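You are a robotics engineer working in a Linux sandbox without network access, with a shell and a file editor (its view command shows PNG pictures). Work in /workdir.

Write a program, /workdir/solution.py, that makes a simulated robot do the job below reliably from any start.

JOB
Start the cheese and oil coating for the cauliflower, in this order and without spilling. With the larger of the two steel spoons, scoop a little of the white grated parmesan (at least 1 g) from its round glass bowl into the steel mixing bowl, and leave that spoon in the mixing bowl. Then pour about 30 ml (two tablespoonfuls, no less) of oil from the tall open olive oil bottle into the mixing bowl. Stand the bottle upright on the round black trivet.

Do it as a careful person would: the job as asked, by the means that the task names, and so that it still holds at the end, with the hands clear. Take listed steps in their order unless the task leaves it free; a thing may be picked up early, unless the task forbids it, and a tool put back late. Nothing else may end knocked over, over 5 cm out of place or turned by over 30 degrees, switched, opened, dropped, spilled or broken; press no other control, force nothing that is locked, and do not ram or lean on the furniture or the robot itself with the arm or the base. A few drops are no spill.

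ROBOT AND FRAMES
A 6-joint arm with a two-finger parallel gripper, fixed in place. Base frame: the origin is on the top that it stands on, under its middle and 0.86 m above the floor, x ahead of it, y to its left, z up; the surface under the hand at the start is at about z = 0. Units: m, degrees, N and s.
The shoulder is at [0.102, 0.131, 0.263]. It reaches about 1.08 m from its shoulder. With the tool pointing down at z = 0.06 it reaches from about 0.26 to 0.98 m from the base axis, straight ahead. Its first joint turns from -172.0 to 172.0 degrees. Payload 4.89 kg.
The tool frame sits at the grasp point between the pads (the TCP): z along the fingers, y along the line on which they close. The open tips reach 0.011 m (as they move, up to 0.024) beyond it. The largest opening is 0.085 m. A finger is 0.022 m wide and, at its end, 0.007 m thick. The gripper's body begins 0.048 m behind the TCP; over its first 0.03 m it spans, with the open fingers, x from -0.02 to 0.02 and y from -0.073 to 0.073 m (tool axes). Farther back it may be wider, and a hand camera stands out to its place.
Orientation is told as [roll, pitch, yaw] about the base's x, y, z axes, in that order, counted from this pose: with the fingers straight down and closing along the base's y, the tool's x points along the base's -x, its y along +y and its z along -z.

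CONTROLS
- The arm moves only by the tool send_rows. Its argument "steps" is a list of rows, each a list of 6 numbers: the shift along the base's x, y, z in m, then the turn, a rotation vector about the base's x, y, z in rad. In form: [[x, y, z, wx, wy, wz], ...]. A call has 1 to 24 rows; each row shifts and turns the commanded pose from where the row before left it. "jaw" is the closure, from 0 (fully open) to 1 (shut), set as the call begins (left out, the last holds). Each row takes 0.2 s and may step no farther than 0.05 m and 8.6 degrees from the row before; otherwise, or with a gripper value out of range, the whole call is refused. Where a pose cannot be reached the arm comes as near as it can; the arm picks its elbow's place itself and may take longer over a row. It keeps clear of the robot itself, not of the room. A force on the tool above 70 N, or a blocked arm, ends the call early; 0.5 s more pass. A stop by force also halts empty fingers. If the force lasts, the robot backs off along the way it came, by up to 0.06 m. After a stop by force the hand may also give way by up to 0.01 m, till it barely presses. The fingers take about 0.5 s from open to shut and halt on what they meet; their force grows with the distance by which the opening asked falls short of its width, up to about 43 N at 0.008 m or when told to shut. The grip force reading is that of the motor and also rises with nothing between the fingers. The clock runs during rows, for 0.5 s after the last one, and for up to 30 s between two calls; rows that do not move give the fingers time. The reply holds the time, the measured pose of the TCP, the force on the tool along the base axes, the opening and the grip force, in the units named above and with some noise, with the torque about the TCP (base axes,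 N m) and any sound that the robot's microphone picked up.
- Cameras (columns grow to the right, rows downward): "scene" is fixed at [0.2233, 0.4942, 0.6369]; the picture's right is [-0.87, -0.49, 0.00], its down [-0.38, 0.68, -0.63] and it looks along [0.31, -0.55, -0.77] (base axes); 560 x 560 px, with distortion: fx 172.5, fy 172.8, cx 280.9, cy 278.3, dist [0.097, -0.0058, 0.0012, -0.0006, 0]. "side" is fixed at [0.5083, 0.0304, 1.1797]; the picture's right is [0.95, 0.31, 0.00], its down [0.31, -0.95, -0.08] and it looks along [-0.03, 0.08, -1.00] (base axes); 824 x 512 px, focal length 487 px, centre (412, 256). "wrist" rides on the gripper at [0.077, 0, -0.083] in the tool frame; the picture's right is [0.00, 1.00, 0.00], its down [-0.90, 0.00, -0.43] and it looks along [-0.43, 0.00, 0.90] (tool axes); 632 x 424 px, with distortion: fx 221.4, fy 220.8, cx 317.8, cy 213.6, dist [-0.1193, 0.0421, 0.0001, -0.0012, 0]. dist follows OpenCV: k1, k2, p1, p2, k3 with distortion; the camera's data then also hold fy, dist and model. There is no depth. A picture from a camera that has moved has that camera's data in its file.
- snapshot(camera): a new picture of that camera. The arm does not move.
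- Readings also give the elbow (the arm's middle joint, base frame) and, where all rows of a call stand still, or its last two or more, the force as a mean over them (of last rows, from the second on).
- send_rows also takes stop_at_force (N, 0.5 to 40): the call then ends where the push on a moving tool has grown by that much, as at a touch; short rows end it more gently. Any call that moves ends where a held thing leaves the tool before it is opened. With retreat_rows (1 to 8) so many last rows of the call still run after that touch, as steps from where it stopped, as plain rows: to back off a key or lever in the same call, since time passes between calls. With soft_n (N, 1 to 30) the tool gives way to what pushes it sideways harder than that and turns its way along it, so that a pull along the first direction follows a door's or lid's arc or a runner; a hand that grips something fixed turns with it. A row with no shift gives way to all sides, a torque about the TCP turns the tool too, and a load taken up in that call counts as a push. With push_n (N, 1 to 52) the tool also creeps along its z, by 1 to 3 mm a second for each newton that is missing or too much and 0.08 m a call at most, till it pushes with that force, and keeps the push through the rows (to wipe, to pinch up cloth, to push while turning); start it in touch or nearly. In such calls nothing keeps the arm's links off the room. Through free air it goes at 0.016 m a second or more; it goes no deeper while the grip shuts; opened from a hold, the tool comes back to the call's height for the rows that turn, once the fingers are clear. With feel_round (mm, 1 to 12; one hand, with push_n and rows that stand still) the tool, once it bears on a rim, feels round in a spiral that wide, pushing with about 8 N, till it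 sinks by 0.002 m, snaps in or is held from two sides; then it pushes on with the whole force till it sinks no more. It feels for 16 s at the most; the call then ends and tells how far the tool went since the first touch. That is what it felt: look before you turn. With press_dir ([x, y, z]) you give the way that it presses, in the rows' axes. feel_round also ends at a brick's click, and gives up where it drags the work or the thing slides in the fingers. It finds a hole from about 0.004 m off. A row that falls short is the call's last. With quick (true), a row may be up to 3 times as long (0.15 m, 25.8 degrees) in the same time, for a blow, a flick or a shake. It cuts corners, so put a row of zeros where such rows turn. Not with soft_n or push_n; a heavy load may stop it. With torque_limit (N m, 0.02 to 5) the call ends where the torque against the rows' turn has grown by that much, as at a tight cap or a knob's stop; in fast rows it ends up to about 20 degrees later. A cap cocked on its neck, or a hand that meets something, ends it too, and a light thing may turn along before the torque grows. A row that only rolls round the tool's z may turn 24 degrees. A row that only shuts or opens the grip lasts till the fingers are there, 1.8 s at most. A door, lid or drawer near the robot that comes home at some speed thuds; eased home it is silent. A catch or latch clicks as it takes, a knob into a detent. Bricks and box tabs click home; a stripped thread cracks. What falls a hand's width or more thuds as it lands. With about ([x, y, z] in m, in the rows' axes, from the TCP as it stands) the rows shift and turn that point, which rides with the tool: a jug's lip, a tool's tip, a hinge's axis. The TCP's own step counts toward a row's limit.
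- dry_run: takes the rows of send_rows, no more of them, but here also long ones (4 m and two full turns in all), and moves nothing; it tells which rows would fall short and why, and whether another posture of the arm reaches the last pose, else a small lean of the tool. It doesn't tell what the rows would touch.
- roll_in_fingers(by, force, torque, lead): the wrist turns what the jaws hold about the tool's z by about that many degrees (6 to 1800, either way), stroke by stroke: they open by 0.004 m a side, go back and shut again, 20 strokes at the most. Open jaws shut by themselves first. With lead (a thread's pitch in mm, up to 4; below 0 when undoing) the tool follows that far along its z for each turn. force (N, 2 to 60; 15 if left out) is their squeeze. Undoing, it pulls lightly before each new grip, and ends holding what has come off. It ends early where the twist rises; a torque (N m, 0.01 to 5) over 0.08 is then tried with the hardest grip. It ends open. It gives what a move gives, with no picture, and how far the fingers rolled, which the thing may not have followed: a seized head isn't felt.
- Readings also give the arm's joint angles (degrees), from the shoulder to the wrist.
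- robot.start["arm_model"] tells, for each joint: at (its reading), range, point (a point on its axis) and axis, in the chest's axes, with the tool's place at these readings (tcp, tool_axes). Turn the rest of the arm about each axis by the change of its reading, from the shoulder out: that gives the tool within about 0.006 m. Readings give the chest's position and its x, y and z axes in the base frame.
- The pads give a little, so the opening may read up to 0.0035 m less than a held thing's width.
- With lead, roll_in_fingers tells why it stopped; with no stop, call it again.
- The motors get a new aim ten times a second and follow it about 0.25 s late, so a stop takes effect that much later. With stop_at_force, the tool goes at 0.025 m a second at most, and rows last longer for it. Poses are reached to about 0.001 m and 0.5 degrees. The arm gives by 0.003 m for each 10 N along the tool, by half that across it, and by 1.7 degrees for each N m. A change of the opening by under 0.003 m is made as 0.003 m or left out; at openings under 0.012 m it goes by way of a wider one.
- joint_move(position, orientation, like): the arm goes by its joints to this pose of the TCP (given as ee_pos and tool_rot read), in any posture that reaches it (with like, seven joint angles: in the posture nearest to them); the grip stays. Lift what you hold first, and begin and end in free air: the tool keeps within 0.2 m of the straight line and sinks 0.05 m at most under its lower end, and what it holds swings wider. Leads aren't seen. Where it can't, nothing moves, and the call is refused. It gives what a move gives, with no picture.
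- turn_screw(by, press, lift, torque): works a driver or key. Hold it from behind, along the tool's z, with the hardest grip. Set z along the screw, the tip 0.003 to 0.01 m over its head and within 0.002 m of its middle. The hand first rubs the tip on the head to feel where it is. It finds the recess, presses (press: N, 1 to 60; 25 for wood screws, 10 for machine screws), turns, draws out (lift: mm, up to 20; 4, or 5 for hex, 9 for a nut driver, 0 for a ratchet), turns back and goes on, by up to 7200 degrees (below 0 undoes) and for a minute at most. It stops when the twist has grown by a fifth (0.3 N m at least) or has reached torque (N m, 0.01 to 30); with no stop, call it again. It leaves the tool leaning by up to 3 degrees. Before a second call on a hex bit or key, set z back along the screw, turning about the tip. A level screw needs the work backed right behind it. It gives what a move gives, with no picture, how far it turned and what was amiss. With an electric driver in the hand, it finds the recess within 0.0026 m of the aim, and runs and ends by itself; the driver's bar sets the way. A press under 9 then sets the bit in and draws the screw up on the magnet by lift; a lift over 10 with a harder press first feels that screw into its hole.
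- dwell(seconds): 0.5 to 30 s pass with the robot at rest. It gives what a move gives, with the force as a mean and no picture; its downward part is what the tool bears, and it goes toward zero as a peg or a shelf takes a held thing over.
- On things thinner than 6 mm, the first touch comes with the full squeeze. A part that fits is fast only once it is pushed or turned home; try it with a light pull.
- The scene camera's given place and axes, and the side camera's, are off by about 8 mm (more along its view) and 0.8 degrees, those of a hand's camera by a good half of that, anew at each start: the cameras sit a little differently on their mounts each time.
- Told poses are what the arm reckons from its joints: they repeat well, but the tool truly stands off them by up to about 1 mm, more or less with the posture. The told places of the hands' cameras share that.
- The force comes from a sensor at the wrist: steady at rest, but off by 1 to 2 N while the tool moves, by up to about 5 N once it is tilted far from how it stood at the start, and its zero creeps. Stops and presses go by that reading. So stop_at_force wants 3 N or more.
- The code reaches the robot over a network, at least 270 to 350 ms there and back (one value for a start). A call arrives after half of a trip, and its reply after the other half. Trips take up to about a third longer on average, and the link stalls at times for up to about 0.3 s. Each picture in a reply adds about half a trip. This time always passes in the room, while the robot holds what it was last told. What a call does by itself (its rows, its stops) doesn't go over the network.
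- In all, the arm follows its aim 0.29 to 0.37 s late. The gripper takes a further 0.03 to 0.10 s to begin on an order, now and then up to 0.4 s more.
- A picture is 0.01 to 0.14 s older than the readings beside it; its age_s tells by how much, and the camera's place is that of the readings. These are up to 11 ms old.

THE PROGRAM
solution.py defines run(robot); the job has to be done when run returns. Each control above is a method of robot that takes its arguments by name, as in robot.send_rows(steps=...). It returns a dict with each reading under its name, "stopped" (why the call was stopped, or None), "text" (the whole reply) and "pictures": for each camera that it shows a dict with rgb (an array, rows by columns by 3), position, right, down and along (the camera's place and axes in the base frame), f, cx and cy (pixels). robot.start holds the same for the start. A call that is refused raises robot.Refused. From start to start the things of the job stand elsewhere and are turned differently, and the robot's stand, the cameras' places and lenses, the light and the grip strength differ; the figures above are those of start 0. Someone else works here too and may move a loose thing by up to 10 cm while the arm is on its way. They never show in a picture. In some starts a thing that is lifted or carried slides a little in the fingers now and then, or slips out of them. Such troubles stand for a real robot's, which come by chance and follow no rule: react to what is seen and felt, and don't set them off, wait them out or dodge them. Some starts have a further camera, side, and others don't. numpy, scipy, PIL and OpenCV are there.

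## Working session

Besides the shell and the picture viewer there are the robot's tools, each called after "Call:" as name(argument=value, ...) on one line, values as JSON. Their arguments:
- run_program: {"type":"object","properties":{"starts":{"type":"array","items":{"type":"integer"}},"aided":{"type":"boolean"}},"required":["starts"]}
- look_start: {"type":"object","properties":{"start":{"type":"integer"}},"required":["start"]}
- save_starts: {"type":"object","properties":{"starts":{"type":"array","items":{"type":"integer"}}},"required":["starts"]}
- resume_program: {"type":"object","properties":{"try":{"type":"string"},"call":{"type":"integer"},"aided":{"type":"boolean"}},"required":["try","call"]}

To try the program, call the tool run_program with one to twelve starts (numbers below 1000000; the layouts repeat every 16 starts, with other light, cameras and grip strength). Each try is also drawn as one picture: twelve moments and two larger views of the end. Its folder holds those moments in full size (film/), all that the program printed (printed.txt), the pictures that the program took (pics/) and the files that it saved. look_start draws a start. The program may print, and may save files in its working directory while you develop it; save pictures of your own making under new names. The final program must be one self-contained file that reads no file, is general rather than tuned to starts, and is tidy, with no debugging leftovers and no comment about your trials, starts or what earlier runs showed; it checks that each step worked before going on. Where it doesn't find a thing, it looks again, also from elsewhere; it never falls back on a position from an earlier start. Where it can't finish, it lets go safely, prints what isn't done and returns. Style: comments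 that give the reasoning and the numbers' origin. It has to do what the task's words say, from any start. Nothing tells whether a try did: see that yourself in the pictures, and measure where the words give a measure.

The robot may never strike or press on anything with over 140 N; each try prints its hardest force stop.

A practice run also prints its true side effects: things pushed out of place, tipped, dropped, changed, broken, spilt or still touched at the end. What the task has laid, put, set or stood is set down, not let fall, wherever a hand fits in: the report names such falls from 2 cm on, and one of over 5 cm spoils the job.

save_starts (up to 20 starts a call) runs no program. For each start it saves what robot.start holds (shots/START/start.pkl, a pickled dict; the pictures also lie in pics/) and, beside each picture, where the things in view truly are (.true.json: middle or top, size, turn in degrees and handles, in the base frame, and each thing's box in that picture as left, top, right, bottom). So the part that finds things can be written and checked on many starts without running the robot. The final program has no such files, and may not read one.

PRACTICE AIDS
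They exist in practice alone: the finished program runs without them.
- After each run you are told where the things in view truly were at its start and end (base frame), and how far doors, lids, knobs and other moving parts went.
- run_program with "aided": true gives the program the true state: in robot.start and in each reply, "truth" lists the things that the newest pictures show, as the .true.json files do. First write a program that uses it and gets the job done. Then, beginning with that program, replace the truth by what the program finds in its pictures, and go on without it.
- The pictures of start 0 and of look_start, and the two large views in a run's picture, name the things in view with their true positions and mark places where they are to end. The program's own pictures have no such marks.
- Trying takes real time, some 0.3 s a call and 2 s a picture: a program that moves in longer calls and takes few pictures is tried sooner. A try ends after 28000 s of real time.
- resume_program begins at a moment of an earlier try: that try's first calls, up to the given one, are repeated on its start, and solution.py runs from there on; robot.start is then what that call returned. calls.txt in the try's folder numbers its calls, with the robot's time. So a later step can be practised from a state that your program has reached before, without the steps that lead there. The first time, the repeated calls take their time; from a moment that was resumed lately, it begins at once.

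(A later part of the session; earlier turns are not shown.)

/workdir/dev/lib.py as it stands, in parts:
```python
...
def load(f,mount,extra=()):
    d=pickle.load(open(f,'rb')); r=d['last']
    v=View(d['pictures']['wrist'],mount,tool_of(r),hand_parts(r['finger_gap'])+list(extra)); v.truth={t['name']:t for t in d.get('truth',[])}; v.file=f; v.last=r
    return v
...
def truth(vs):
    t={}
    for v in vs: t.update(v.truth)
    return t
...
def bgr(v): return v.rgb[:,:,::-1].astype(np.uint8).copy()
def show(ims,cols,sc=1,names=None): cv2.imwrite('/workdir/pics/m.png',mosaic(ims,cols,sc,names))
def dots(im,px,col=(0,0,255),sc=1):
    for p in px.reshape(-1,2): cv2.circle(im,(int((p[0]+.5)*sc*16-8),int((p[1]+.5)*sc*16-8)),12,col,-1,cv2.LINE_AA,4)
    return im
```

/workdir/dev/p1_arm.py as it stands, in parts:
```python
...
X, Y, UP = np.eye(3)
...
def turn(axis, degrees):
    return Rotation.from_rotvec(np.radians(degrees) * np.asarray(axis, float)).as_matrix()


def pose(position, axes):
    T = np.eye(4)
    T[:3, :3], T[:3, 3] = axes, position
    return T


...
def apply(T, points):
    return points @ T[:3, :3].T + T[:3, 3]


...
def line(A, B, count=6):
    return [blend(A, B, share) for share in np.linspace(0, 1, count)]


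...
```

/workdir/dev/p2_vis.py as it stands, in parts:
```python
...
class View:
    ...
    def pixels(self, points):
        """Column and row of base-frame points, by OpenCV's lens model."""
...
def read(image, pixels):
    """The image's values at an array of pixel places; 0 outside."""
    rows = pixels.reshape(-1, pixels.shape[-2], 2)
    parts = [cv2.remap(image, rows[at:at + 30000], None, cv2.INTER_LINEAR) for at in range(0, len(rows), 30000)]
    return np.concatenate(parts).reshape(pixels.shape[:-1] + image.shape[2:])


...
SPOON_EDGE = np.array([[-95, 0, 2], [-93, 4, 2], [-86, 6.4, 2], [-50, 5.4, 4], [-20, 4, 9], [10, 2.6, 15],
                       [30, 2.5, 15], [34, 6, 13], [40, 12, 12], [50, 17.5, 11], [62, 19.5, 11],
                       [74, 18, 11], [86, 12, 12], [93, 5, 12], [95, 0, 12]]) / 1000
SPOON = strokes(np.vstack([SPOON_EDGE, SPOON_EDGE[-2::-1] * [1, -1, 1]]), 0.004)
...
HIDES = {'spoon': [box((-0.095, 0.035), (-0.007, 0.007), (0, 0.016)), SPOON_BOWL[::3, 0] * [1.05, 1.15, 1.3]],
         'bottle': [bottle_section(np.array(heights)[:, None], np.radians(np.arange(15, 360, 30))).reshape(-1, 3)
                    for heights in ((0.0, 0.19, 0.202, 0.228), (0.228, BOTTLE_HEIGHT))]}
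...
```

```bash
cd /workdir/runs; cut -c1-200 014_start122/log.txt; echo; cut -c1-230 014_start119/log.txt
```

```text
#1 survey send_5 t=1.9 real=2 p=[0.1066, -0.555, 0.4602] q=[-99, 6, 0, 81, 87, 90, -99] F=[0.0, 0.5, -0.1] gap=0.0853  
#2 snap ['survey', '_run_code']
#3 travel send_6 t=4.7 real=5 p=[0.2518, -0.5664, 0.4601] q=[-80, 12, 0, 75, 90, 99, -104] F=[-0.2, 0.3, 0.4] gap=0.0853  
#4 snap ['survey', '_run_code']
#5 travel send_8 t=7.8 real=10 p=[0.4456, -0.4301, 0.46] q=[-57, 9, 0, 78, 90, 99, -103] F=[0.1, 0.4, 0.5] gap=0.0853  
#6 snap ['survey', '_run_code']
#7 travel send_8 t=11.0 real=15 p=[0.5748, -0.232, 0.4601] q=[-33, 7, 0, 80, 90, 100, -101] F=[0.2, -0.1, 0.4] gap=0.0853  
#8 snap ['survey', '_run_code']
#9 travel send_8 t=14.2 real=21 p=[0.6197, 0.0003, 0.4598] q=[-9, 7, 0, 81, 89, 100, -99] F=[-0.1, 0.2, 0.3] gap=0.0853  
#10 snap ['survey', '_run_code']
#11 travel send_8 t=17.3 real=25 p=[0.5745, 0.2332, 0.4602] q=[15, 8, 0, 80, 89, 100, -97] F=[0.6, 0.2, 0.4] gap=0.0853  
#12 snap ['survey', '_run_code']
#13 travel send_8 t=20.5 real=31 p=[0.4502, 0.411, 0.4646] q=[36, 6, 0, 82, 93, 98, -94] F=[1.4, 0.4, 0.7] gap=0.0816 stopped in row 8: the force on the tool passed its limit at 70 N (the readings are
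PRINT Not done: the arm did not arrive (stopped in row 8: the force on the tool passed its limit at 70 N (the readings are from after the stop); the commanded pose is now the measured one)
mount [0. 0. 0.]

#1 survey send_4 t=1.7 real=1 p=[0.2135, -0.4489, 0.4597] q=[-87, -4, 0, 92, 87, 90, -87] F=[0.2, 0.1, 0.1] gap=0.0853  
#2 snap ['survey', '_run_code']
#3 travel send_6 t=4.4 real=6 p=[0.2526, -0.5662, 0.4597] q=[-80, 12, 0, 75, 90, 99, -104] F=[-0.5, -0.2, 0.1] gap=0.0853  
#4 snap ['survey', '_run_code']
#5 travel send_8 t=7.7 real=11 p=[0.4465, -0.4302, 0.4599] q=[-57, 9, 0, 78, 90, 99, -103] F=[-0.7, -0.4, -0.2] gap=0.0853  
#6 snap ['survey', '_run_code']
#7 travel send_8 t=11.0 real=17 p=[0.5752, -0.2316, 0.4599] q=[-33, 7, 0, 80, 90, 100, -101] F=[-0.4, -0.1, -0.2] gap=0.0853  
#8 snap ['survey', '_run_code']
#9 travel send_8 t=14.3 real=23 p=[0.6205, 0.0009, 0.4596] q=[-9, 7, 0, 80, 89, 99, -99] F=[-0.1, 0.4, -0.1] gap=0.0853  
#10 snap ['survey', '_run_code']
#11 travel send_8 t=17.4 real=28 p=[0.5747, 0.2329, 0.4599] q=[14, 8, 0, 80, 89, 100, -97] F=[-0.1, 0.4, -0.1] gap=0.0853  
#12 snap ['survey', '_run_code']
#13 travel send_8 t=20.8 real=33 p=[0.4455, 0.4316, 0.4601] q=[39, 10, 0, 77, 88, 100, -94] F=[0.3, 0.6, 0.3] gap=0.0853  
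#14 snap ['survey', '_run_code']
#15 travel send_8 t=24.1 real=38 p=[0.2526, 0.5676, 0.4595] q=[62, 13, 0, 73, 87, 100, -93] F=[0.5, 0.6, 0.5] gap=0.0853  
#16 snap ['survey', '_run_code']
    calibrate 982
    find mixing bowl 0.56 [ 0.447  -0.4848  0.    ] err=[-1.   2.2  0. ] yaw 0.0/83.0 pitch,roll 0.0,0.0/0 cpu 0.8
    find parmesan 0.37 [ 0.6582 -0.0393  0.    ] err=[-1.8 -1.3  0. ] yaw 0.0/-45.0 pitch,roll 0.0,0.0/0 cpu 1.4
    find trivet 0.49 [ 0.884  -0.4746  0.    ] err=[-0.  -0.6  0. ] yaw 0.0/-45.0 pitch,roll 0.0,0.0/0 cpu 0.7
    find bottle 0.94 [ 0.7905 -0.7249  0.    ] err=[ 0.5 -1.9  0. ] yaw 14.7/108.0 pitch,roll 0.0,0.0/0 cpu 6.6
    find_cauliflower 0.76 [0.5432 0.0432 0.    ] err=[ -1.8 -13.8   0.5] yaw 0.0/-45.0 pitch,roll 0.0,0.0/0 cpu 0.2
    lying_spoons 0.52 [ 0.6992 -0.6088  0.    ] err=[-0.8 -3.8  0. ] yaw -97.7/-97.0 pitch,roll 0.0,0.0/0 cpu 9.5
    lying_spoons 0.51 [ 0.8672 -0.3641  0.    ] err=[167.2 240.9  -0. ] yaw 31.5/-97.0 pitch,roll 0.0,0.0/0 cpu 9.5
    lying_spoons 0.50 [0.1959 0.8573 0.    ] err=[-504.1 1462.3    0. ] yaw -41.3/-97.0 pitch,roll 0.0,0.0/0 cpu 9.5
#17 grip send_2 t=51.0 real=109 p=[0.2529, 0.5674, 0.4594] q=[62, 13, 0, 73, 87, 99, -93] F=[0.73, 0.59, 0.47] gap=0.0316  
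#18 travel send_20 t=54.1 real=115 p=[0.5216, 0.486, 0.4083] q=[37, 23, 0, 67, 91, 97, -106] F=[0.0, 0.5, 0.3] gap=0.0316 stopped in row 10: the force on the tool passed its limit at 70 N (the readings are from after the stop); th
#19 travel send_17 t=56.2 real=119 p=[0.534, 0.4781, 0.4073] q=[36, 22, 0, 69, 94, 98, -101] F=[-0.4, -0.5, -0.2] gap=0.0316 stopped in row 4: the force on the tool passed its limit at 70 N (the readings are from after the stop); 
#20 travel send_17 t=58.0 real=123 p=[0.5269, 0.4937, 0.4009] q=[36, 20, 0, 74, 102, 94, -96] F=[0.0, -0.3, 0.3] gap=0.0316 stopped in row 4: the force on the tool passed its limit at 105 N (the readings are from after the stop); 
PRINT Not done: the large spoon was not found
mount [-3.5182 -1.9693 -4.9676]
```

View /workdir/runs/014_start122/film.png

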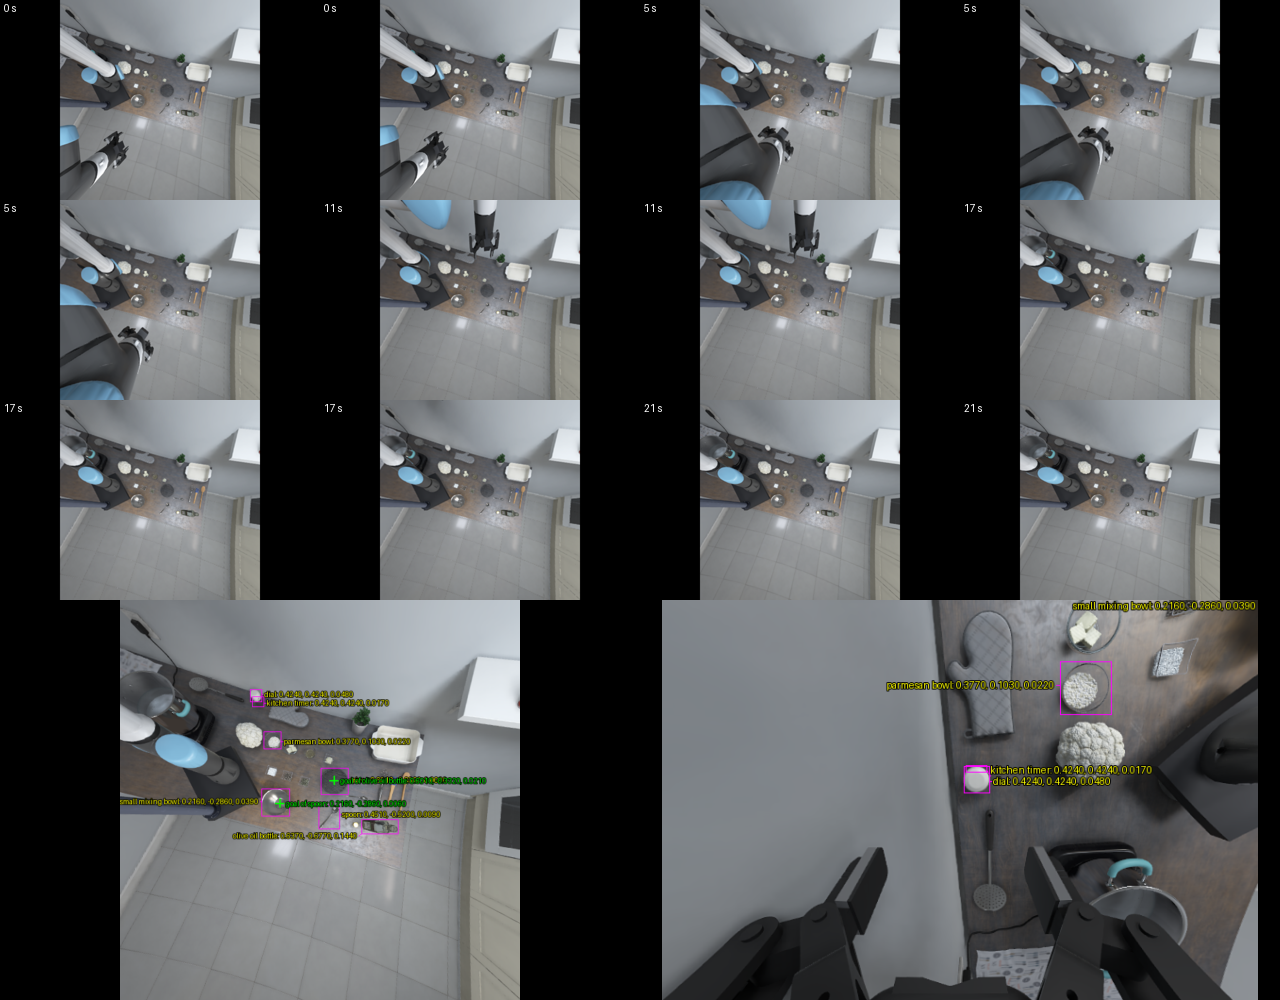

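```bash
cd /workdir/runs; tail -n +17 014_start116/log.txt | cut -c1-200
```

```text
    calibrate 932
    find mixing bowl 0.55 [ 0.3658 -0.121   0.    ] err=[-2.2  0.   0. ] yaw 0.0/150.0 pitch,roll 0.0,0.0/0 cpu 0.7
    find parmesan 0.31 [0.1941 0.3375 0.    ] err=[ 1.1 -2.5  0. ] yaw 0.0/0.0 pitch,roll 0.0,0.0/0 cpu 1.3
    find trivet 0.48 [0.6561 0.1924 0.    ] err=[-3.9  2.4  0. ] yaw 0.0/0.0 pitch,roll 0.0,0.0/0 cpu 0.7
    find bottle 0.98 [0.8458 0.0495 0.    ] err=[-1.2 -1.5  0. ] yaw 54.7/-124.0 pitch,roll 0.0,0.0/0 cpu 6.6
    find_cauliflower 0.79 [0.0641 0.3175 0.    ] cpu 0.2
    lying_spoons 0.67 [ 0.584  -0.0719  0.    ] err=[-1.  -2.9 -0. ] yaw 129.3/131.0 pitch,roll 0.0,0.0/0 cpu 9.5
    lying_spoons 0.43 [-0.2098  0.6599  0.    ] err=[-794.8  728.9    0. ] yaw -7.8/131.0 pitch,roll 0.0,0.0/0 cpu 9.5
    lying_spoons 0.41 [-0.1792  0.5843  0.    ] err=[-764.2  653.3   -0. ] yaw -8.7/131.0 pitch,roll 0.0,0.0/0 cpu 9.5
#17 grip send_2 t=49.1 real=101 p=[0.2523, 0.5667, 0.4602] q=[62, 13, 0, 73, 87, 100, -93] F=[0.46, -0.28, -0.09] gap=0.032  
#18 travel send_17 t=53.8 real=108 p=[0.5936, 0.2923, 0.2737] q=[16, 21, 0, 89, 103, 91, -31] F=[0.0, -0.3, 0.0] gap=0.032  
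#19 travel send_17 t=58.0 real=114 p=[0.6102, -0.118, 0.1116] q=[-29, 29, 0, 103, 119, 82, 29] F=[0.1, 0.8, 1.1] gap=0.032  
#20 snap ['locate', 'pick_spoon']
    find spoon 0.86 [ 0.5853 -0.0684  0.    ] err=[0.3 0.6 0. ] yaw 130.2/131.0 pitch,roll 0.0,0.0/0 cpu 1.6
    calibrate 908
    choose 0 room 0.098
#21 travel send_4 t=67.4 real=138 p=[0.5941, -0.0785, 0.1113] q=[-23, 24, 0, 113, 134, 88, 26] F=[0.3, 0.1, 0.8] gap=0.032  
#22 snap ['pick_spoon', 'add_cheese']
    fit_spoon 0.37 [ 0.5858 -0.0682  0.    ] err=[0.8 0.8 0. ] yaw 131.8/131.0 pitch,roll 0.0,0.0/0 cpu 0.1
#23 pick_spoon send_6 t=70.1 real=145 p=[0.5952, -0.0783, 0.0434] q=[-23, 32, 0, 115, 143, 88, 24] F=[0.0, -0.5, 1.4] gap=0.032  
#24 pick_spoon send_6 t=72.2 real=148 p=[0.5953, -0.0783, 0.0258] q=[-23, 34, 0, 115, 146, 88, 24] F=[0.5, -0.2, 0.9] gap=0.032  
#25 grip send_2 t=73.6 real=151 p=[0.595, -0.0782, 0.0272] q=[-23, 34, 0, 115, 145, 88, 24] F=[0.23, -0.2, 0.93] gap=0.0088  
#26 pick_spoon send_9 t=76.3 real=157 p=[0.5948, -0.078, 0.1264] q=[-23, 22, 0, 113, 131, 88, 24] F=[0.2, 0.1, 0.4] gap=0.0088  
#27 snap ['gauge_spoon', 'pick_spoon']
    fit_spoon 0.36 [ 0.5884 -0.0673  0.1003] err=[2.2 1.  1.2] yaw 133.1/132.0 pitch,roll 2.0,0.1/2 cpu 0.2
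    cheese_on 0.19445306
    choose 120 room 0.007
#28 travel send_20 t=82.1 real=170 p=[0.3126, 0.3297, 0.1533] q=[30, 2, 0, 137, 143, 84, 121] F=[0.0, 0.7, 0.1] gap=0.0088  
#29 snap ['locate', 'scoop']
    find parmesan 0.31 [0.1973 0.3404 0.    ] err=[4.3 0.4 0. ] yaw 0.0/0.0 pitch,roll 0.0,0.0/0 cpu 0.2
#30 snap ['gauge_spoon', 'scoop']
    fit_spoon 0.32 [0.3162 0.3466 0.1248] err=[ 3.2  2.9 -0.2] yaw 89.7/88.0 pitch,roll 2.2,-0.0/3 cpu 0.1
    cheese_on 0.1389757
    choose 120 room 0.005
#31 travel send_7 t=85.7 real=182 p=[0.2451, 0.2514, 0.154] q=[37, -7, 0, 145, 136, 101, 98] F=[0.0, 0.3, 0.1] gap=0.0088  
#32 scoop send_9 t=88.4 real=187 p=[0.2281, 0.2809, 0.132] q=[61, 15, 0, 130, 117, 127, 132] F=[0.5, -1.9, -1.4] gap=0.0088  
#33 scoop send_16 t=92.5 real=214 p=[0.2272, 0.2823, 0.082] q=[46, 10, 0, 145, 151, 104, 107] F=[0.1, -0.8, -0.6] gap=0.0088  
#34 scoop send_16 t=96.6 real=229 p=[0.2353, 0.2664, 0.1163] q=[24, -5, 0, 152, 146, 81, 84] F=[0.3, 0.8, -0.1] gap=0.0088  
#35 snap ['gauge_spoon', 'scoop']
    fit_spoon 0.21 [0.2258 0.2881 0.0855] err=[-2.3  8.2 -1.5] yaw 120.9/119.0 pitch,roll 1.2,0.2/5 cpu 0.2
    cheese_on 0.29036215
    choose 60 room 0.029
#36 travel send_13 t=100.9 real=242 p=[0.4516, 0.0436, 0.1512] q=[-19, 0, 0, 139, 139, 80, 89] F=[0.4, 0.3, 0.3] gap=0.0088  
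#37 travel send_13 t=104.4 real=250 p=[0.4317, -0.2702, 0.1835] q=[-58, 4, 0, 128, 133, 80, 93] F=[0.2, 0.0, -0.1] gap=0.0088  
#38 snap ['locate', 'leave_in_bowl']
    find mixing bowl 0.41 [ 0.3687 -0.123   0.    ] err=[ 0.7 -2.   0. ] yaw 0.0/150.0 pitch,roll 0.0,0.0/0 cpu 0.1
#39 snap ['gauge_spoon', 'leave_in_bowl']
    fit_spoon 0.30 [ 0.45   -0.2633  0.1491] err=[ 5.  -0.3 -4.9] yaw 29.5/28.0 pitch,roll 0.1,-0.2/4 cpu 0.2
    cheese_on 0.35097626
    choose 60 room 0.034
#40 travel send_7 t=107.9 real=260 p=[0.322, -0.1989, 0.1476] q=[-67, -7, 0, 144, 131, 82, 52] F=[0.4, 0.0, 0.0] gap=0.0088  
#41 snap ['leave_in_bowl', 'add_cheese']
#42 leave_in_bowl send_18 t=112.8 real=274 p=[0.3501, -0.1504, 0.1701] q=[-15, 13, 0, 138, 127, 146, 118] F=[-0.5, -1.8, -1.3] gap=0.0088  
#43 snap ['gauge_spoon', 'leave_in_bowl']
    fit_spoon 0.38 [ 0.3411 -0.1716  0.1454] err=[ 2.3 -2.4 -0.2] yaw 59.2/54.0 pitch,roll 67.4,-0.6/73 cpu 0.1
    cheese_on 0.22867657
#44 leave_in_bowl send_6 t=115.5 real=282 p=[0.3497, -0.1507, 0.1706] q=[-15, 13, 0, 138, 127, 147, 118] F=[-0.4, -1.6, -0.3] gap=0.0088  
#45 snap ['gauge_spoon', 'leave_in_bowl']
    fit_spoon 0.35 [ 0.3405 -0.1718  0.1466] err=[ 1.7 -1.6 -0. ] yaw 60.5/55.0 pitch,roll 67.7,0.7/73 cpu 0.2
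    cheese_on 0.22616681
#46 leave_in_bowl send_11 t=119.2 real=292 p=[0.3429, -0.1631, 0.1048] q=[-24, 17, 0, 146, 159, 132, 97] F=[0.1, -0.6, -0.3] gap=0.0088  
#47 snap ['leave_in_bowl', 'add_cheese']
#48 grip send_2 t=121.1 real=299 p=[0.3428, -0.1631, 0.1048] q=[-24, 17, 0, 146, 159, 132, 97] F=[0.03, -0.77, 0.03] gap=0.032  
#49 leave_in_bowl send_7 t=123.4 real=303 p=[0.3626, -0.128, 0.1679] q=[-18, 5, 0, 140, 135, 131, 106] F=[-0.3, -1.6, -0.9] gap=0.032  
#50 travel send_10 t=126.6 real=309 p=[0.3553, -0.1392, 0.1956] q=[-49, -15, 0, 142, 126, 89, 50] F=[0.3, -0.2, 0.9] gap=0.032  
#51 snap ['locate', 'leave_in_bowl']
    find mixing bowl 0.60 [ 0.3677 -0.1217  0.    ] err=[-0.3 -0.7  0. ] yaw 0.0/151.0 pitch,roll 0.0,0.0/0 cpu 0.1
#52 grip send_2 t=128.8 real=314 p=[0.3552, -0.1392, 0.1955] q=[-49, -15, 0, 142, 126, 89, 50] F=[0.45, -0.27, 0.76] gap=0.0852  
#53 travel send_16 t=132.9 real=320 p=[0.5489, 0.0342, 0.4507] q=[-11, -2, 0, 91, 89, 90, -15] F=[0.4, 0.1, 0.2] gap=0.0852  
#54 change_posture joint t=137.1 real=325 p=[0.6185, 0.0388, 0.47] q=[-19, -6, 0, 102, -15, -68, -8] F=[0.3, -2.3, -0.5] gap=0.0852  
#55 travel send_9 t=139.9 real=330 p=[0.6777, -0.1116, 0.3249] q=[-44, 37, 0, 78, -60, -24, -85] F=[0.3, -0.7, 0.6] gap=0.0852  
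#56 snap ['find_oil', 'add_oil']
#57 travel send_18 t=144.8 real=341 p=[0.6586, 0.1875, 0.3254] q=[22, 29, 0, 80, -21, -141, 34] F=[-0.9, -2.9, -1.4] gap=0.0852  
#58 snap ['find_oil', 'add_oil']
#59 travel send_8 t=147.8 real=347 p=[0.613, 0.0351, 0.3249] q=[-19, 0, 0, 116, 0, -68, -10] F=[-0.4, -2.1, -1.0] gap=0.0852  
#60 snap ['find_oil', 'add_oil']
    find_bottle 0.92 [0.8476 0.0512 0.    ] err=[0.6 0.2 0. ] yaw -37.1/-124.0 pitch,roll 0.0,0.0/0 cpu 2.2
    oil_level (np.float64(0.14180000000000148), np.float32(0.25026053))
    choose (180, 0, 0, 10) room 0.040
#61 travel send_14 t=154.4 real=361 p=[0.781, 0.1015, 0.1502] q=[11, 46, 0, 86, 27, -137, 11] F=[-0.8, -3.3, -2.5] gap=0.0852  
#62 snap ['take_bottle', 'add_oil']
    fit_bottle 0.50 [0.8469 0.0506 0.    ] err=[-0.1 -0.4 -0. ] yaw 145.0/-124.0 pitch,roll 0.0,0.0/0 cpu 0.1
#63 take_bottle send_10 t=157.9 real=368 p=[0.8479, 0.0502, 0.1204] q=[5, 52, 0, 79, 28, -129, 8] F=[-1.1, -3.1, -2.6] gap=0.0852  
#64 grip send_2 t=159.9 real=372 p=[0.8477, 0.0507, 0.1205] q=[5, 52, 0, 79, 29, -129, 8] F=[-1.07, -2.73, -2.65] gap=0.0612  
#65 snap ['gauge_bottle', 'take_bottle']
    fit_bottle 0.42 [ 0.845   0.0504 -0.0004] err=[-1.2 -1.  -0.4] yaw -35.2/-124.0 pitch,roll 0.4,-0.0/0 cpu 0.1
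#66 take_bottle send_6 t=163.2 real=380 p=[0.8474, 0.0508, 0.1412] q=[5, 50, 0, 79, 27, -129, 8] F=[0.7, -2.6, -2.5] gap=0.0612  
#67 snap ['gauge_bottle', 'take_bottle']
    fit_bottle 0.17 [0.843  0.0534 0.0102] err=[-0.8  0.3 10.2] yaw -34.8/-124.0 pitch,roll 1.2,0.2/0 cpu 0.1
#68 take_bottle send_8 t=166.2 real=389 p=[0.8237, 0.067, 0.2298] q=[6, 41, 0, 81, 19, -131, 8] F=[-0.5, -3.5, -8.4] gap=0.0612  
#69 snap ['gauge_bottle', 'take_bottle']
    fit_bottle 0.39 [0.8198 0.0694 0.0871] err=[ 0.4 -0.7 -1.9] yaw -34.8/-124.0 pitch,roll 1.3,0.1/0 cpu 0.1
    choose (np.float64(-61.57507338975471), 1) room 0.028
#70 travel send_18 t=171.5 real=432 p=[0.8776, 0.103, 0.4031] q=[10, 51, 0, 71, 94, -140, 59] F=[-0.9, -4.7, -9.4] gap=0.0612  
#71 travel send_18 t=175.1 real=521 p=[0.7756, 0.1046, 0.4306] q=[14, 58, 0, 63, 151, -148, 98] F=[-0.5, -3.8, -7.1] gap=0.0612  
PRINT Not done: the arm did not arrive (it fell short)
mount [ 0.7549 -1.7847 -4.7426]
```

View /workdir/runs/014_start116/film.png

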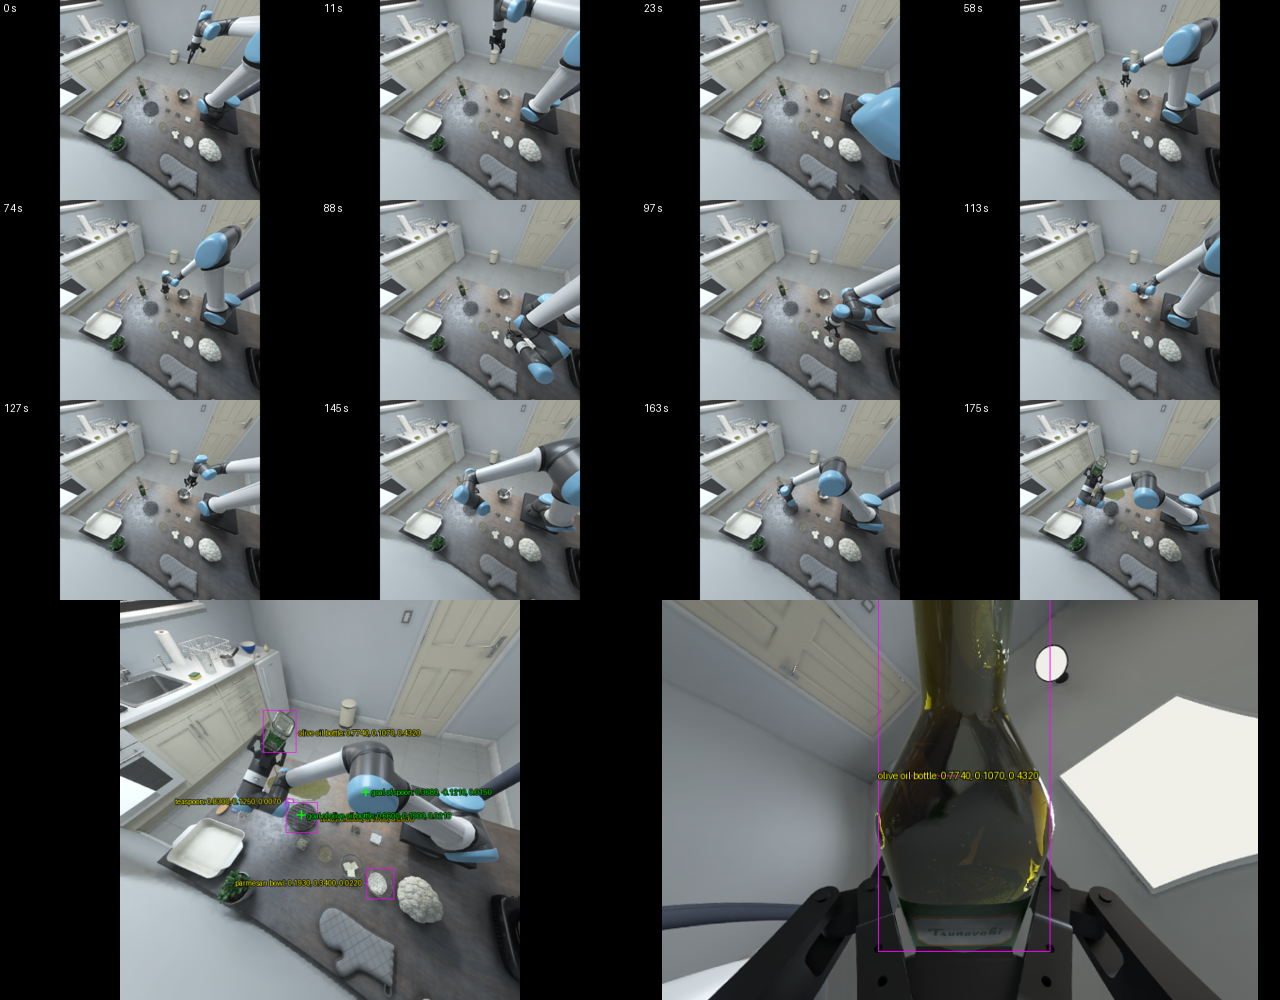

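```bash
cd /workdir/runs; tail -n +17 014_start131/log.txt | cut -c1-170 | grep -v "travel send\|^#.* snap"; cd ../dev; cat >> lib.py <<'E'
def loadv(f,at_load=True,mount=None):
    d=pickle.load(open(f,'rb')); st=d.get('state'); r=d['last']
    if st is None: st=dict(mount=np.eye(4),load=None,grip=np.eye(4),places={})
    extra=[] if at_load or not st['load'] else [apply(np.linalg.inv(st['grip']),p) for p in HIDES[st['load']]]
    v=load(f,st['mount'] if mount is None else mount,extra); v.state=st; v.held=v.tool@np.linalg.inv(st['grip']); return v
def files(pat): return sorted(glob.glob('/workdir/runs/'+pat))
def crop(v,x0,x1,y0,y1,sc,marks=()):
    im=cv2.resize(bgr(v)[y0:y1,x0:x1],None,fx=sc,fy=sc,interpolation=cv2.INTER_CUBIC)
    for px,col in marks: dots(im,px-[x0,y0],col,sc)
    return im
def tag(f): return f.split('/')[-2][-8:]+'/'+f.split('/')[-1][:-4][:22]
E
cat > t14.py <<'E'
from lib import *
ims=[];nm=[]
for f in files('014_start1*/v*gauge_spoon*.pkl'):
    v=loadv(f); ims.append(crop(v,240,400,0,300,1.6,[(v.pixels(apply(v.held,SPOON[:,0])),(0,0,255))])); nm.append(tag(f))
show(ims,6,1,nm)
E
python3 t14.py
```

```text
    calibrate 1348
    find mixing bowl 0.56 [ 0.6569 -0.0255  0.    ] err=[-1.1  1.5  0. ] yaw 0.0/-74.0 pitch,roll 0.0,0.0/0 cpu 0.8
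    find parmesan 0.39 [0.4942 0.3905 0.    ] err=[1.2 0.5 0. ] yaw 0.0/0.0 pitch,roll 0.0,0.0/0 cpu 1.3
    find trivet 0.55 [0.9195 0.212  0.    ] err=[3.5 1.  0. ] yaw 0.0/-99.0 pitch,roll 0.0,0.0/0 cpu 0.7
    find bottle 0.91 [1.0521 0.0308 0.    ] err=[-7.9 -1.2  0. ] yaw 23.9/116.0 pitch,roll 0.0,0.0/0 cpu 6.4
    find_cauliflower 0.83 [0.3542 0.368  0.    ] err=[ 9.2 -8.   0.5] yaw 0.0/0.0 pitch,roll 0.0,0.0/0 cpu 0.2
    lying_spoons 0.60 [ 0.9102 -0.0667  0.    ] err=[2.2 0.3 0. ] yaw -123.5/-124.0 pitch,roll 0.0,0.0/0 cpu 9.4
    lying_spoons 0.48 [0.1213 0.6342 0.    ] err=[-786.7  701.2    0. ] yaw -11.2/-124.0 pitch,roll 0.0,0.0/0 cpu 9.4
    lying_spoons 0.37 [-0.2291  0.5357  0.    ] err=[-1137.1   602.7     0. ] yaw -76.1/-124.0 pitch,roll 0.0,0.0/0 cpu 9.4
#17 grip send_2 t=52.6 real=104 p=[0.2523, -0.5669, 0.4597] q=[-80, 12, 0, 75, 90, 99, -104] F=[-0.31, 0.69, -0.23] gap=0.0317  
    find spoon 0.80 [ 0.9083 -0.0673  0.    ] err=[ 0.3 -0.3  0. ] yaw -122.6/-124.0 pitch,roll 0.0,0.0/0 cpu 1.6
    calibrate 1424
    choose 0 room 0.055
    fit_spoon 0.33 [ 0.9115 -0.0612  0.    ] err=[3.5 5.8 0. ] yaw -124.1/-124.0 pitch,roll 0.0,0.0/0 cpu 0.1
#23 pick_spoon send_6 t=73.7 real=152 p=[0.9189, -0.05, 0.0431] q=[-11, 67, 0, 43, 109, 93, -67] F=[0.0, 0.5, 0.1] gap=0.0317  
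#24 pick_spoon send_6 t=75.8 real=156 p=[0.9189, -0.0503, 0.0265] q=[-11, 68, 0, 43, 110, 93, -67] F=[-0.2, 0.0, -0.1] gap=0.0317  
#25 grip send_2 t=77.4 real=159 p=[0.9189, -0.0503, 0.0266] q=[-11, 68, 0, 43, 110, 93, -67] F=[-0.02, 0.15, 0.03] gap=0.0094  
#26 pick_spoon send_9 t=80.2 real=167 p=[0.9185, -0.0501, 0.126] q=[-11, 62, 0, 40, 101, 93, -67] F=[-0.7, 0.5, -0.7] gap=0.0094  
    fit_spoon 0.33 [ 0.908  -0.067   0.0939] err=[ 1.2  0.2 -5.1] yaw -122.7/-124.0 pitch,roll -1.7,-0.1/1 cpu 0.1
    cheese_on 0.2488611
    choose 270 room 0.023
    find parmesan 0.31 [0.493  0.3914 0.    ] err=[-0.   1.4  0. ] yaw 0.0/0.0 pitch,roll 0.0,0.0/0 cpu 0.1
    fit_spoon 0.31 [0.5874 0.4982 0.1284] err=[-0.9  0.7 -1.7] yaw -60.4/-61.0 pitch,roll -3.6,-0.0/4 cpu 0.1
    cheese_on 0.17563547
    choose 270 room 0.020
#33 scoop send_9 t=95.1 real=206 p=[0.4937, 0.4553, 0.1335] q=[14, 37, 0, 122, 181, 36, -63] F=[1.8, 1.6, 0.3] gap=0.0094  
#34 scoop send_16 t=99.2 real=236 p=[0.4937, 0.4551, 0.0851] q=[25, 33, 0, 114, 159, 67, -61] F=[1.1, 0.8, -0.4] gap=0.0094  
#35 scoop send_16 t=103.4 real=255 p=[0.4936, 0.4739, 0.1204] q=[34, 32, 0, 99, 132, 88, -53] F=[-0.1, 0.4, -0.5] gap=0.0094  
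    fit_spoon 0.25 [0.4943 0.4503 0.0916] err=[ 1.4 -3.9 -0.5] yaw -91.5/-90.0 pitch,roll -11.2,-0.1/7 cpu 0.2
    cheese_on 0.44524455
    choose 60 room 0.219
    find mixing bowl 0.47 [ 0.6592 -0.0228  0.    ] err=[1.2 4.2 0. ] yaw 0.0/-74.0 pitch,roll 0.0,0.0/0 cpu 0.1
    fit_spoon 0.22 [ 0.4951 -0.0367  0.1838] err=[-3.   7.4  2.8] yaw 105.5/106.0 pitch,roll 0.3,-0.1/23 cpu 0.1
    cheese_on 0.42853454
    choose 60 room 0.220
#43 leave_in_bowl send_18 t=120.4 real=311 p=[0.6419, -0.0544, 0.1716] q=[1, 55, 0, 66, 44, 147, 169] F=[-2.4, -1.2, -1.4] gap=0.0094  
    fit_spoon 0.28 [ 0.6269 -0.0787  0.1486] err=[ 0.4 -0.  -2.1] yaw 58.5/-137.0 pitch,roll 81.6,-1.4/92 cpu 0.1
    cheese_on 0.103402846
#45 leave_in_bowl send_6 t=123.2 real=319 p=[0.6422, -0.0546, 0.1716] q=[1, 55, 0, 66, 44, 147, 169] F=[-2.7, -0.5, -0.8] gap=0.0094  
    fit_spoon 0.34 [ 0.6241 -0.0843  0.1516] err=[-3.4 -5.5  0.5] yaw 62.2/-137.0 pitch,roll 84.0,2.3/92 cpu 0.1
    cheese_on 0.089012966
#47 leave_in_bowl send_14 t=127.5 real=329 p=[0.6375, -0.0613, 0.1115] q=[-3, 41, 0, 90, 104, 132, 128] F=[-1.9, -1.0, 0.8] gap=0.0094  
#49 grip send_2 t=129.4 real=336 p=[0.6375, -0.0612, 0.1115] q=[-3, 41, 0, 90, 104, 132, 128] F=[-1.75, -0.62, -0.11] gap=0.0317  
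#50 leave_in_bowl send_7 t=131.8 real=341 p=[0.6595, -0.0215, 0.1704] q=[0, 40, 0, 82, 92, 130, 132] F=[-1.6, -0.1, -0.6] gap=0.0317  
    find mixing bowl 0.55 [ 0.6579 -0.0281  0.    ] err=[-0.1 -1.1  0. ] yaw 0.0/-74.0 pitch,roll 0.0,0.0/0 cpu 0.1
#53 grip send_2 t=137.5 real=353 p=[0.645, -0.0383, 0.1963] q=[-16, 20, 0, 104, 124, 90, 83] F=[-0.06, 0.53, 0.16] gap=0.085  
#55 change_posture joint t=145.8 real=367 p=[0.6191, 0.0196, 0.4703] q=[-21, -6, 0, 102, -16, -67, -8] F=[-1.2, 1.4, 2.3] gap=0.085  
    find_bottle 0.93 [1.0609 0.0318 0.    ] err=[ 0.9 -0.2  0. ] yaw 26.5/116.0 pitch,roll 0.0,0.0/0 cpu 2.2
    oil_level (np.float64(0.13650000000000134), np.float32(0.3839455))
    choose (0, 0, 0, 10) room 0.040
    fit_bottle 0.49 [1.0595 0.0319 0.    ] err=[-0.5 -0.1  0. ] yaw 27.4/116.0 pitch,roll 0.0,0.0/0 cpu 0.1
#64 take_bottle send_10 t=166.0 real=410 p=[1.0587, 0.0318, 0.1201] q=[-15, 80, 0, 20, -2, -47, -9] F=[-0.8, 1.2, 2.2] gap=0.085  
#65 grip send_2 t=167.8 real=413 p=[1.0586, 0.0313, 0.1205] q=[-15, 80, 0, 21, -2, -47, -9] F=[-1.18, 1.01, 2.59] gap=0.0616  
    fit_bottle 0.42 [ 1.0549  0.03   -0.0002] err=[-2.3 -1.  -0.2] yaw 27.6/116.0 pitch,roll 1.2,0.2/0 cpu 0.1
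#67 take_bottle send_6 t=170.6 real=422 p=[1.0596, 0.0318, 0.1399] q=[-15, 79, 0, 19, -4, -47, -9] F=[-0.2, 2.1, -4.2] gap=0.0616  
    fit_bottle 0.42 [1.0586 0.0327 0.0184] err=[-1.6 -0.4 -0.6] yaw 27.6/116.0 pitch,roll 0.3,0.2/0 cpu 0.1
#69 take_bottle send_8 t=173.8 real=433 p=[1.033, 0.0177, 0.23] q=[-17, 67, 0, 31, -5, -46, -9] F=[-0.4, 1.7, -4.7] gap=0.0616  
    fit_bottle 0.42 [1.0306 0.0173 0.1081] err=[-2.7 -1.3 -0.9] yaw 27.6/116.0 pitch,roll 0.7,0.2/0 cpu 0.1
    choose (np.float64(-2.6878629486528287), 1) room 0.028
    find mixing bowl 0.48 [ 0.6563 -0.0222  0.    ] err=[-1.7  4.8  0. ] yaw 0.0/-74.0 pitch,roll 0.0,0.0/0 cpu 0.1
    choose (np.float64(-2.129327521746918), 1) room 0.028
#75 bearing dwell t=188.5 real=470 p=[0.6564, -0.0234, 0.2568] q=[-24, 10, 0, 125, 35, -68, -4] F=[-1.68, 1.7, -4.0] gap=0.0612  
    fit_bottle 0.43 [ 0.6587 -0.024   0.126 ] err=[-0.7 -0.8 -1. ] yaw -2.0/87.0 pitch,roll -0.6,-0.1/0 cpu 0.1
    oil_level (np.float64(0.1365000000000009), np.float32(0.24015094))
#77 pour send_19 t=193.8 real=492 p=[0.6605, 0.1425, 0.1542] q=[-4, 30, 0, 128, 67, -77, 81] F=[-1.3, 1.3, -4.1] gap=0.0612  
#79 pour send_6 t=196.4 real=538 p=[0.6613, 0.1448, 0.1401] q=[-3, 33, 0, 128, 71, -78, 87] F=[-1.1, 1.1, -3.7] gap=0.0612  
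#80 bearing dwell t=197.7 real=568 p=[0.6613, 0.1448, 0.1402] q=[-3, 33, 0, 128, 71, -78, 87] F=[-1.16, 1.2, -3.93] gap=0.0612  
#81 bearing dwell t=199.1 real=591 p=[0.6613, 0.1448, 0.1402] q=[-3, 33, 0, 128, 71, -78, 87] F=[-1.16, 1.19, -3.88] gap=0.0612  
#82 bearing dwell t=200.4 real=617 p=[0.6613, 0.1448, 0.1402] q=[-3, 33, 0, 128, 71, -78, 87] F=[-1.15, 1.15, -3.86] gap=0.0612  
#83 pour send_8 t=202.9 real=684 p=[0.6606, 0.1373, 0.1743] q=[-4, 26, 0, 128, 61, -77, 72] F=[-1.2, 1.7, -4.3] gap=0.0612  
#84 pour send_17 t=207.2 real=700 p=[0.6551, -0.0223, 0.2658] q=[-24, 9, 0, 124, 33, -68, -3] F=[-1.4, 1.9, -4.0] gap=0.0612  
#85 bearing dwell t=209.0 real=707 p=[0.6551, -0.0221, 0.2657] q=[-23, 9, 0, 124, 33, -68, -3] F=[-1.59, 1.5, -3.96] gap=0.0612  
    fit_bottle 0.42 [ 0.6539 -0.022   0.1346] err=[-1.4 -0.4 -1.4] yaw -2.4/87.0 pitch,roll 0.7,0.1/1 cpu 0.1
    oil_level (np.float64(0.12105319959757466), np.float32(0.2082227))
PRINT 45.5 ml of oil poured 87.74230234664577 87.62955796789463 22 4.771777810195488
    choose 13.855816814670764 room 0.098
    find trivet 0.64 [0.9144 0.2093 0.    ] err=[-1.6 -1.7  0. ] yaw 0.0/-99.0 pitch,roll 0.0,0.0/0 cpu 0.0
    fit_bottle 0.51 [0.6826 0.5105 0.1186] err=[-1.9 -0.1 -0.5] yaw 0.0/89.0 pitch,roll 2.2,-0.2/0 cpu 0.1
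    choose -26.23623480837297 room 0.142
#91 set_on_trivet send_7 t=222.6 real=756 p=[0.9146, 0.209, 0.1598] q=[15, 60, 0, 56, 16, -131, 6] F=[-2.5, 0.8, -3.6] gap=0.0612  
#92 set_on_trivet send_11 t=225.2 real=763 p=[0.9142, 0.209, 0.1502] q=[15, 61, 0, 56, 17, -131, 7] F=[-2.4, 0.8, -0.6] gap=0.0612 stopped in row 8: the force on the tool
#93 grip send_2 t=227.1 real=768 p=[0.9142, 0.209, 0.1501] q=[15, 61, 0, 56, 17, -131, 7] F=[-2.46, 0.75, 1.31] gap=0.085  
#94 set_on_trivet send_10 t=230.0 real=773 p=[0.8399, 0.2474, 0.1779] q=[20, 53, 0, 69, 21, -136, 7] F=[-2.8, 0.6, 2.3] gap=0.085  
    find trivet 0.41 [0.9076 0.2161 0.    ] err=[-8.4  5.1  0. ] yaw 0.0/-99.0 pitch,roll 0.0,0.0/0 cpu 0.0
mount [ 1.1159  0.1123 -5.2505]
```

View /workdir/pics/m.png

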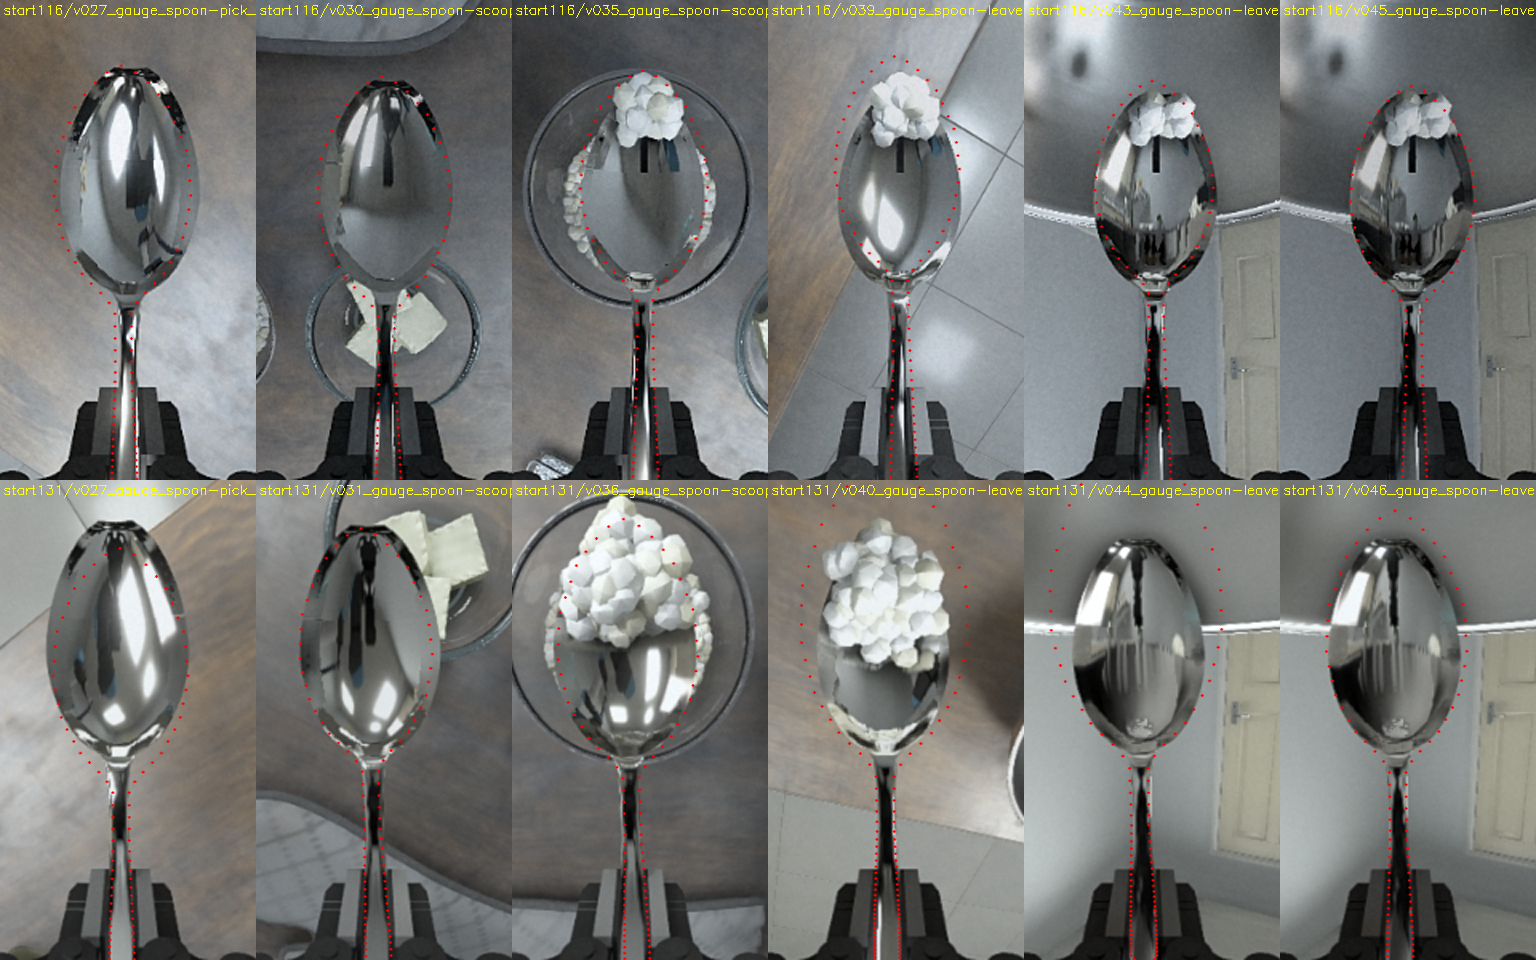

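```bash
cd /workdir/dev; cat > t15.py <<'E'
from lib import *
ims=[];nm=[]
S=np.arange(-.105,.105,.000135); W=np.arange(-.026,.026,.000135)
for f in files('014_start1*/v022*.pkl')+files('014_start1*/v027*.pkl')+files('014_start1*/v020*.pkl'):
    v=loadv(f); t=v.truth.get('spoon')
    if t is None: continue
    T=pose(np.array(t['centre'])-[0,0,.009],turn(UP,t['yaw'])@turn(Y,t['tilt']))
    P=np.stack(np.broadcast_arrays(S[None],W[:,None],np.interp(S,SPOON_EDGE[:,0],SPOON_EDGE[:,2])[None]),-1)
    im=read(v.rgb,v.pixels(apply(T,P)))[:,:,::-1].astype(np.uint8).copy()
    for s in np.arange(-.1,.101,.01): x=int((s+.105)/.000135); cv2.line(im,(x,0),(x,25),(0,255,255)); cv2.putText(im,'%d'%round(s*1000),(x-10,40),0,.4,(0,255,255))
    dots(im,(SPOON[:,0,:2]+[.105,.026])/.000135); ims.append(im[30 if 0 else 0:]); nm.append(tag(f))
show(ims[:4],1,1,nm)
E
python3 t15.py
```

```text
(no output)
```

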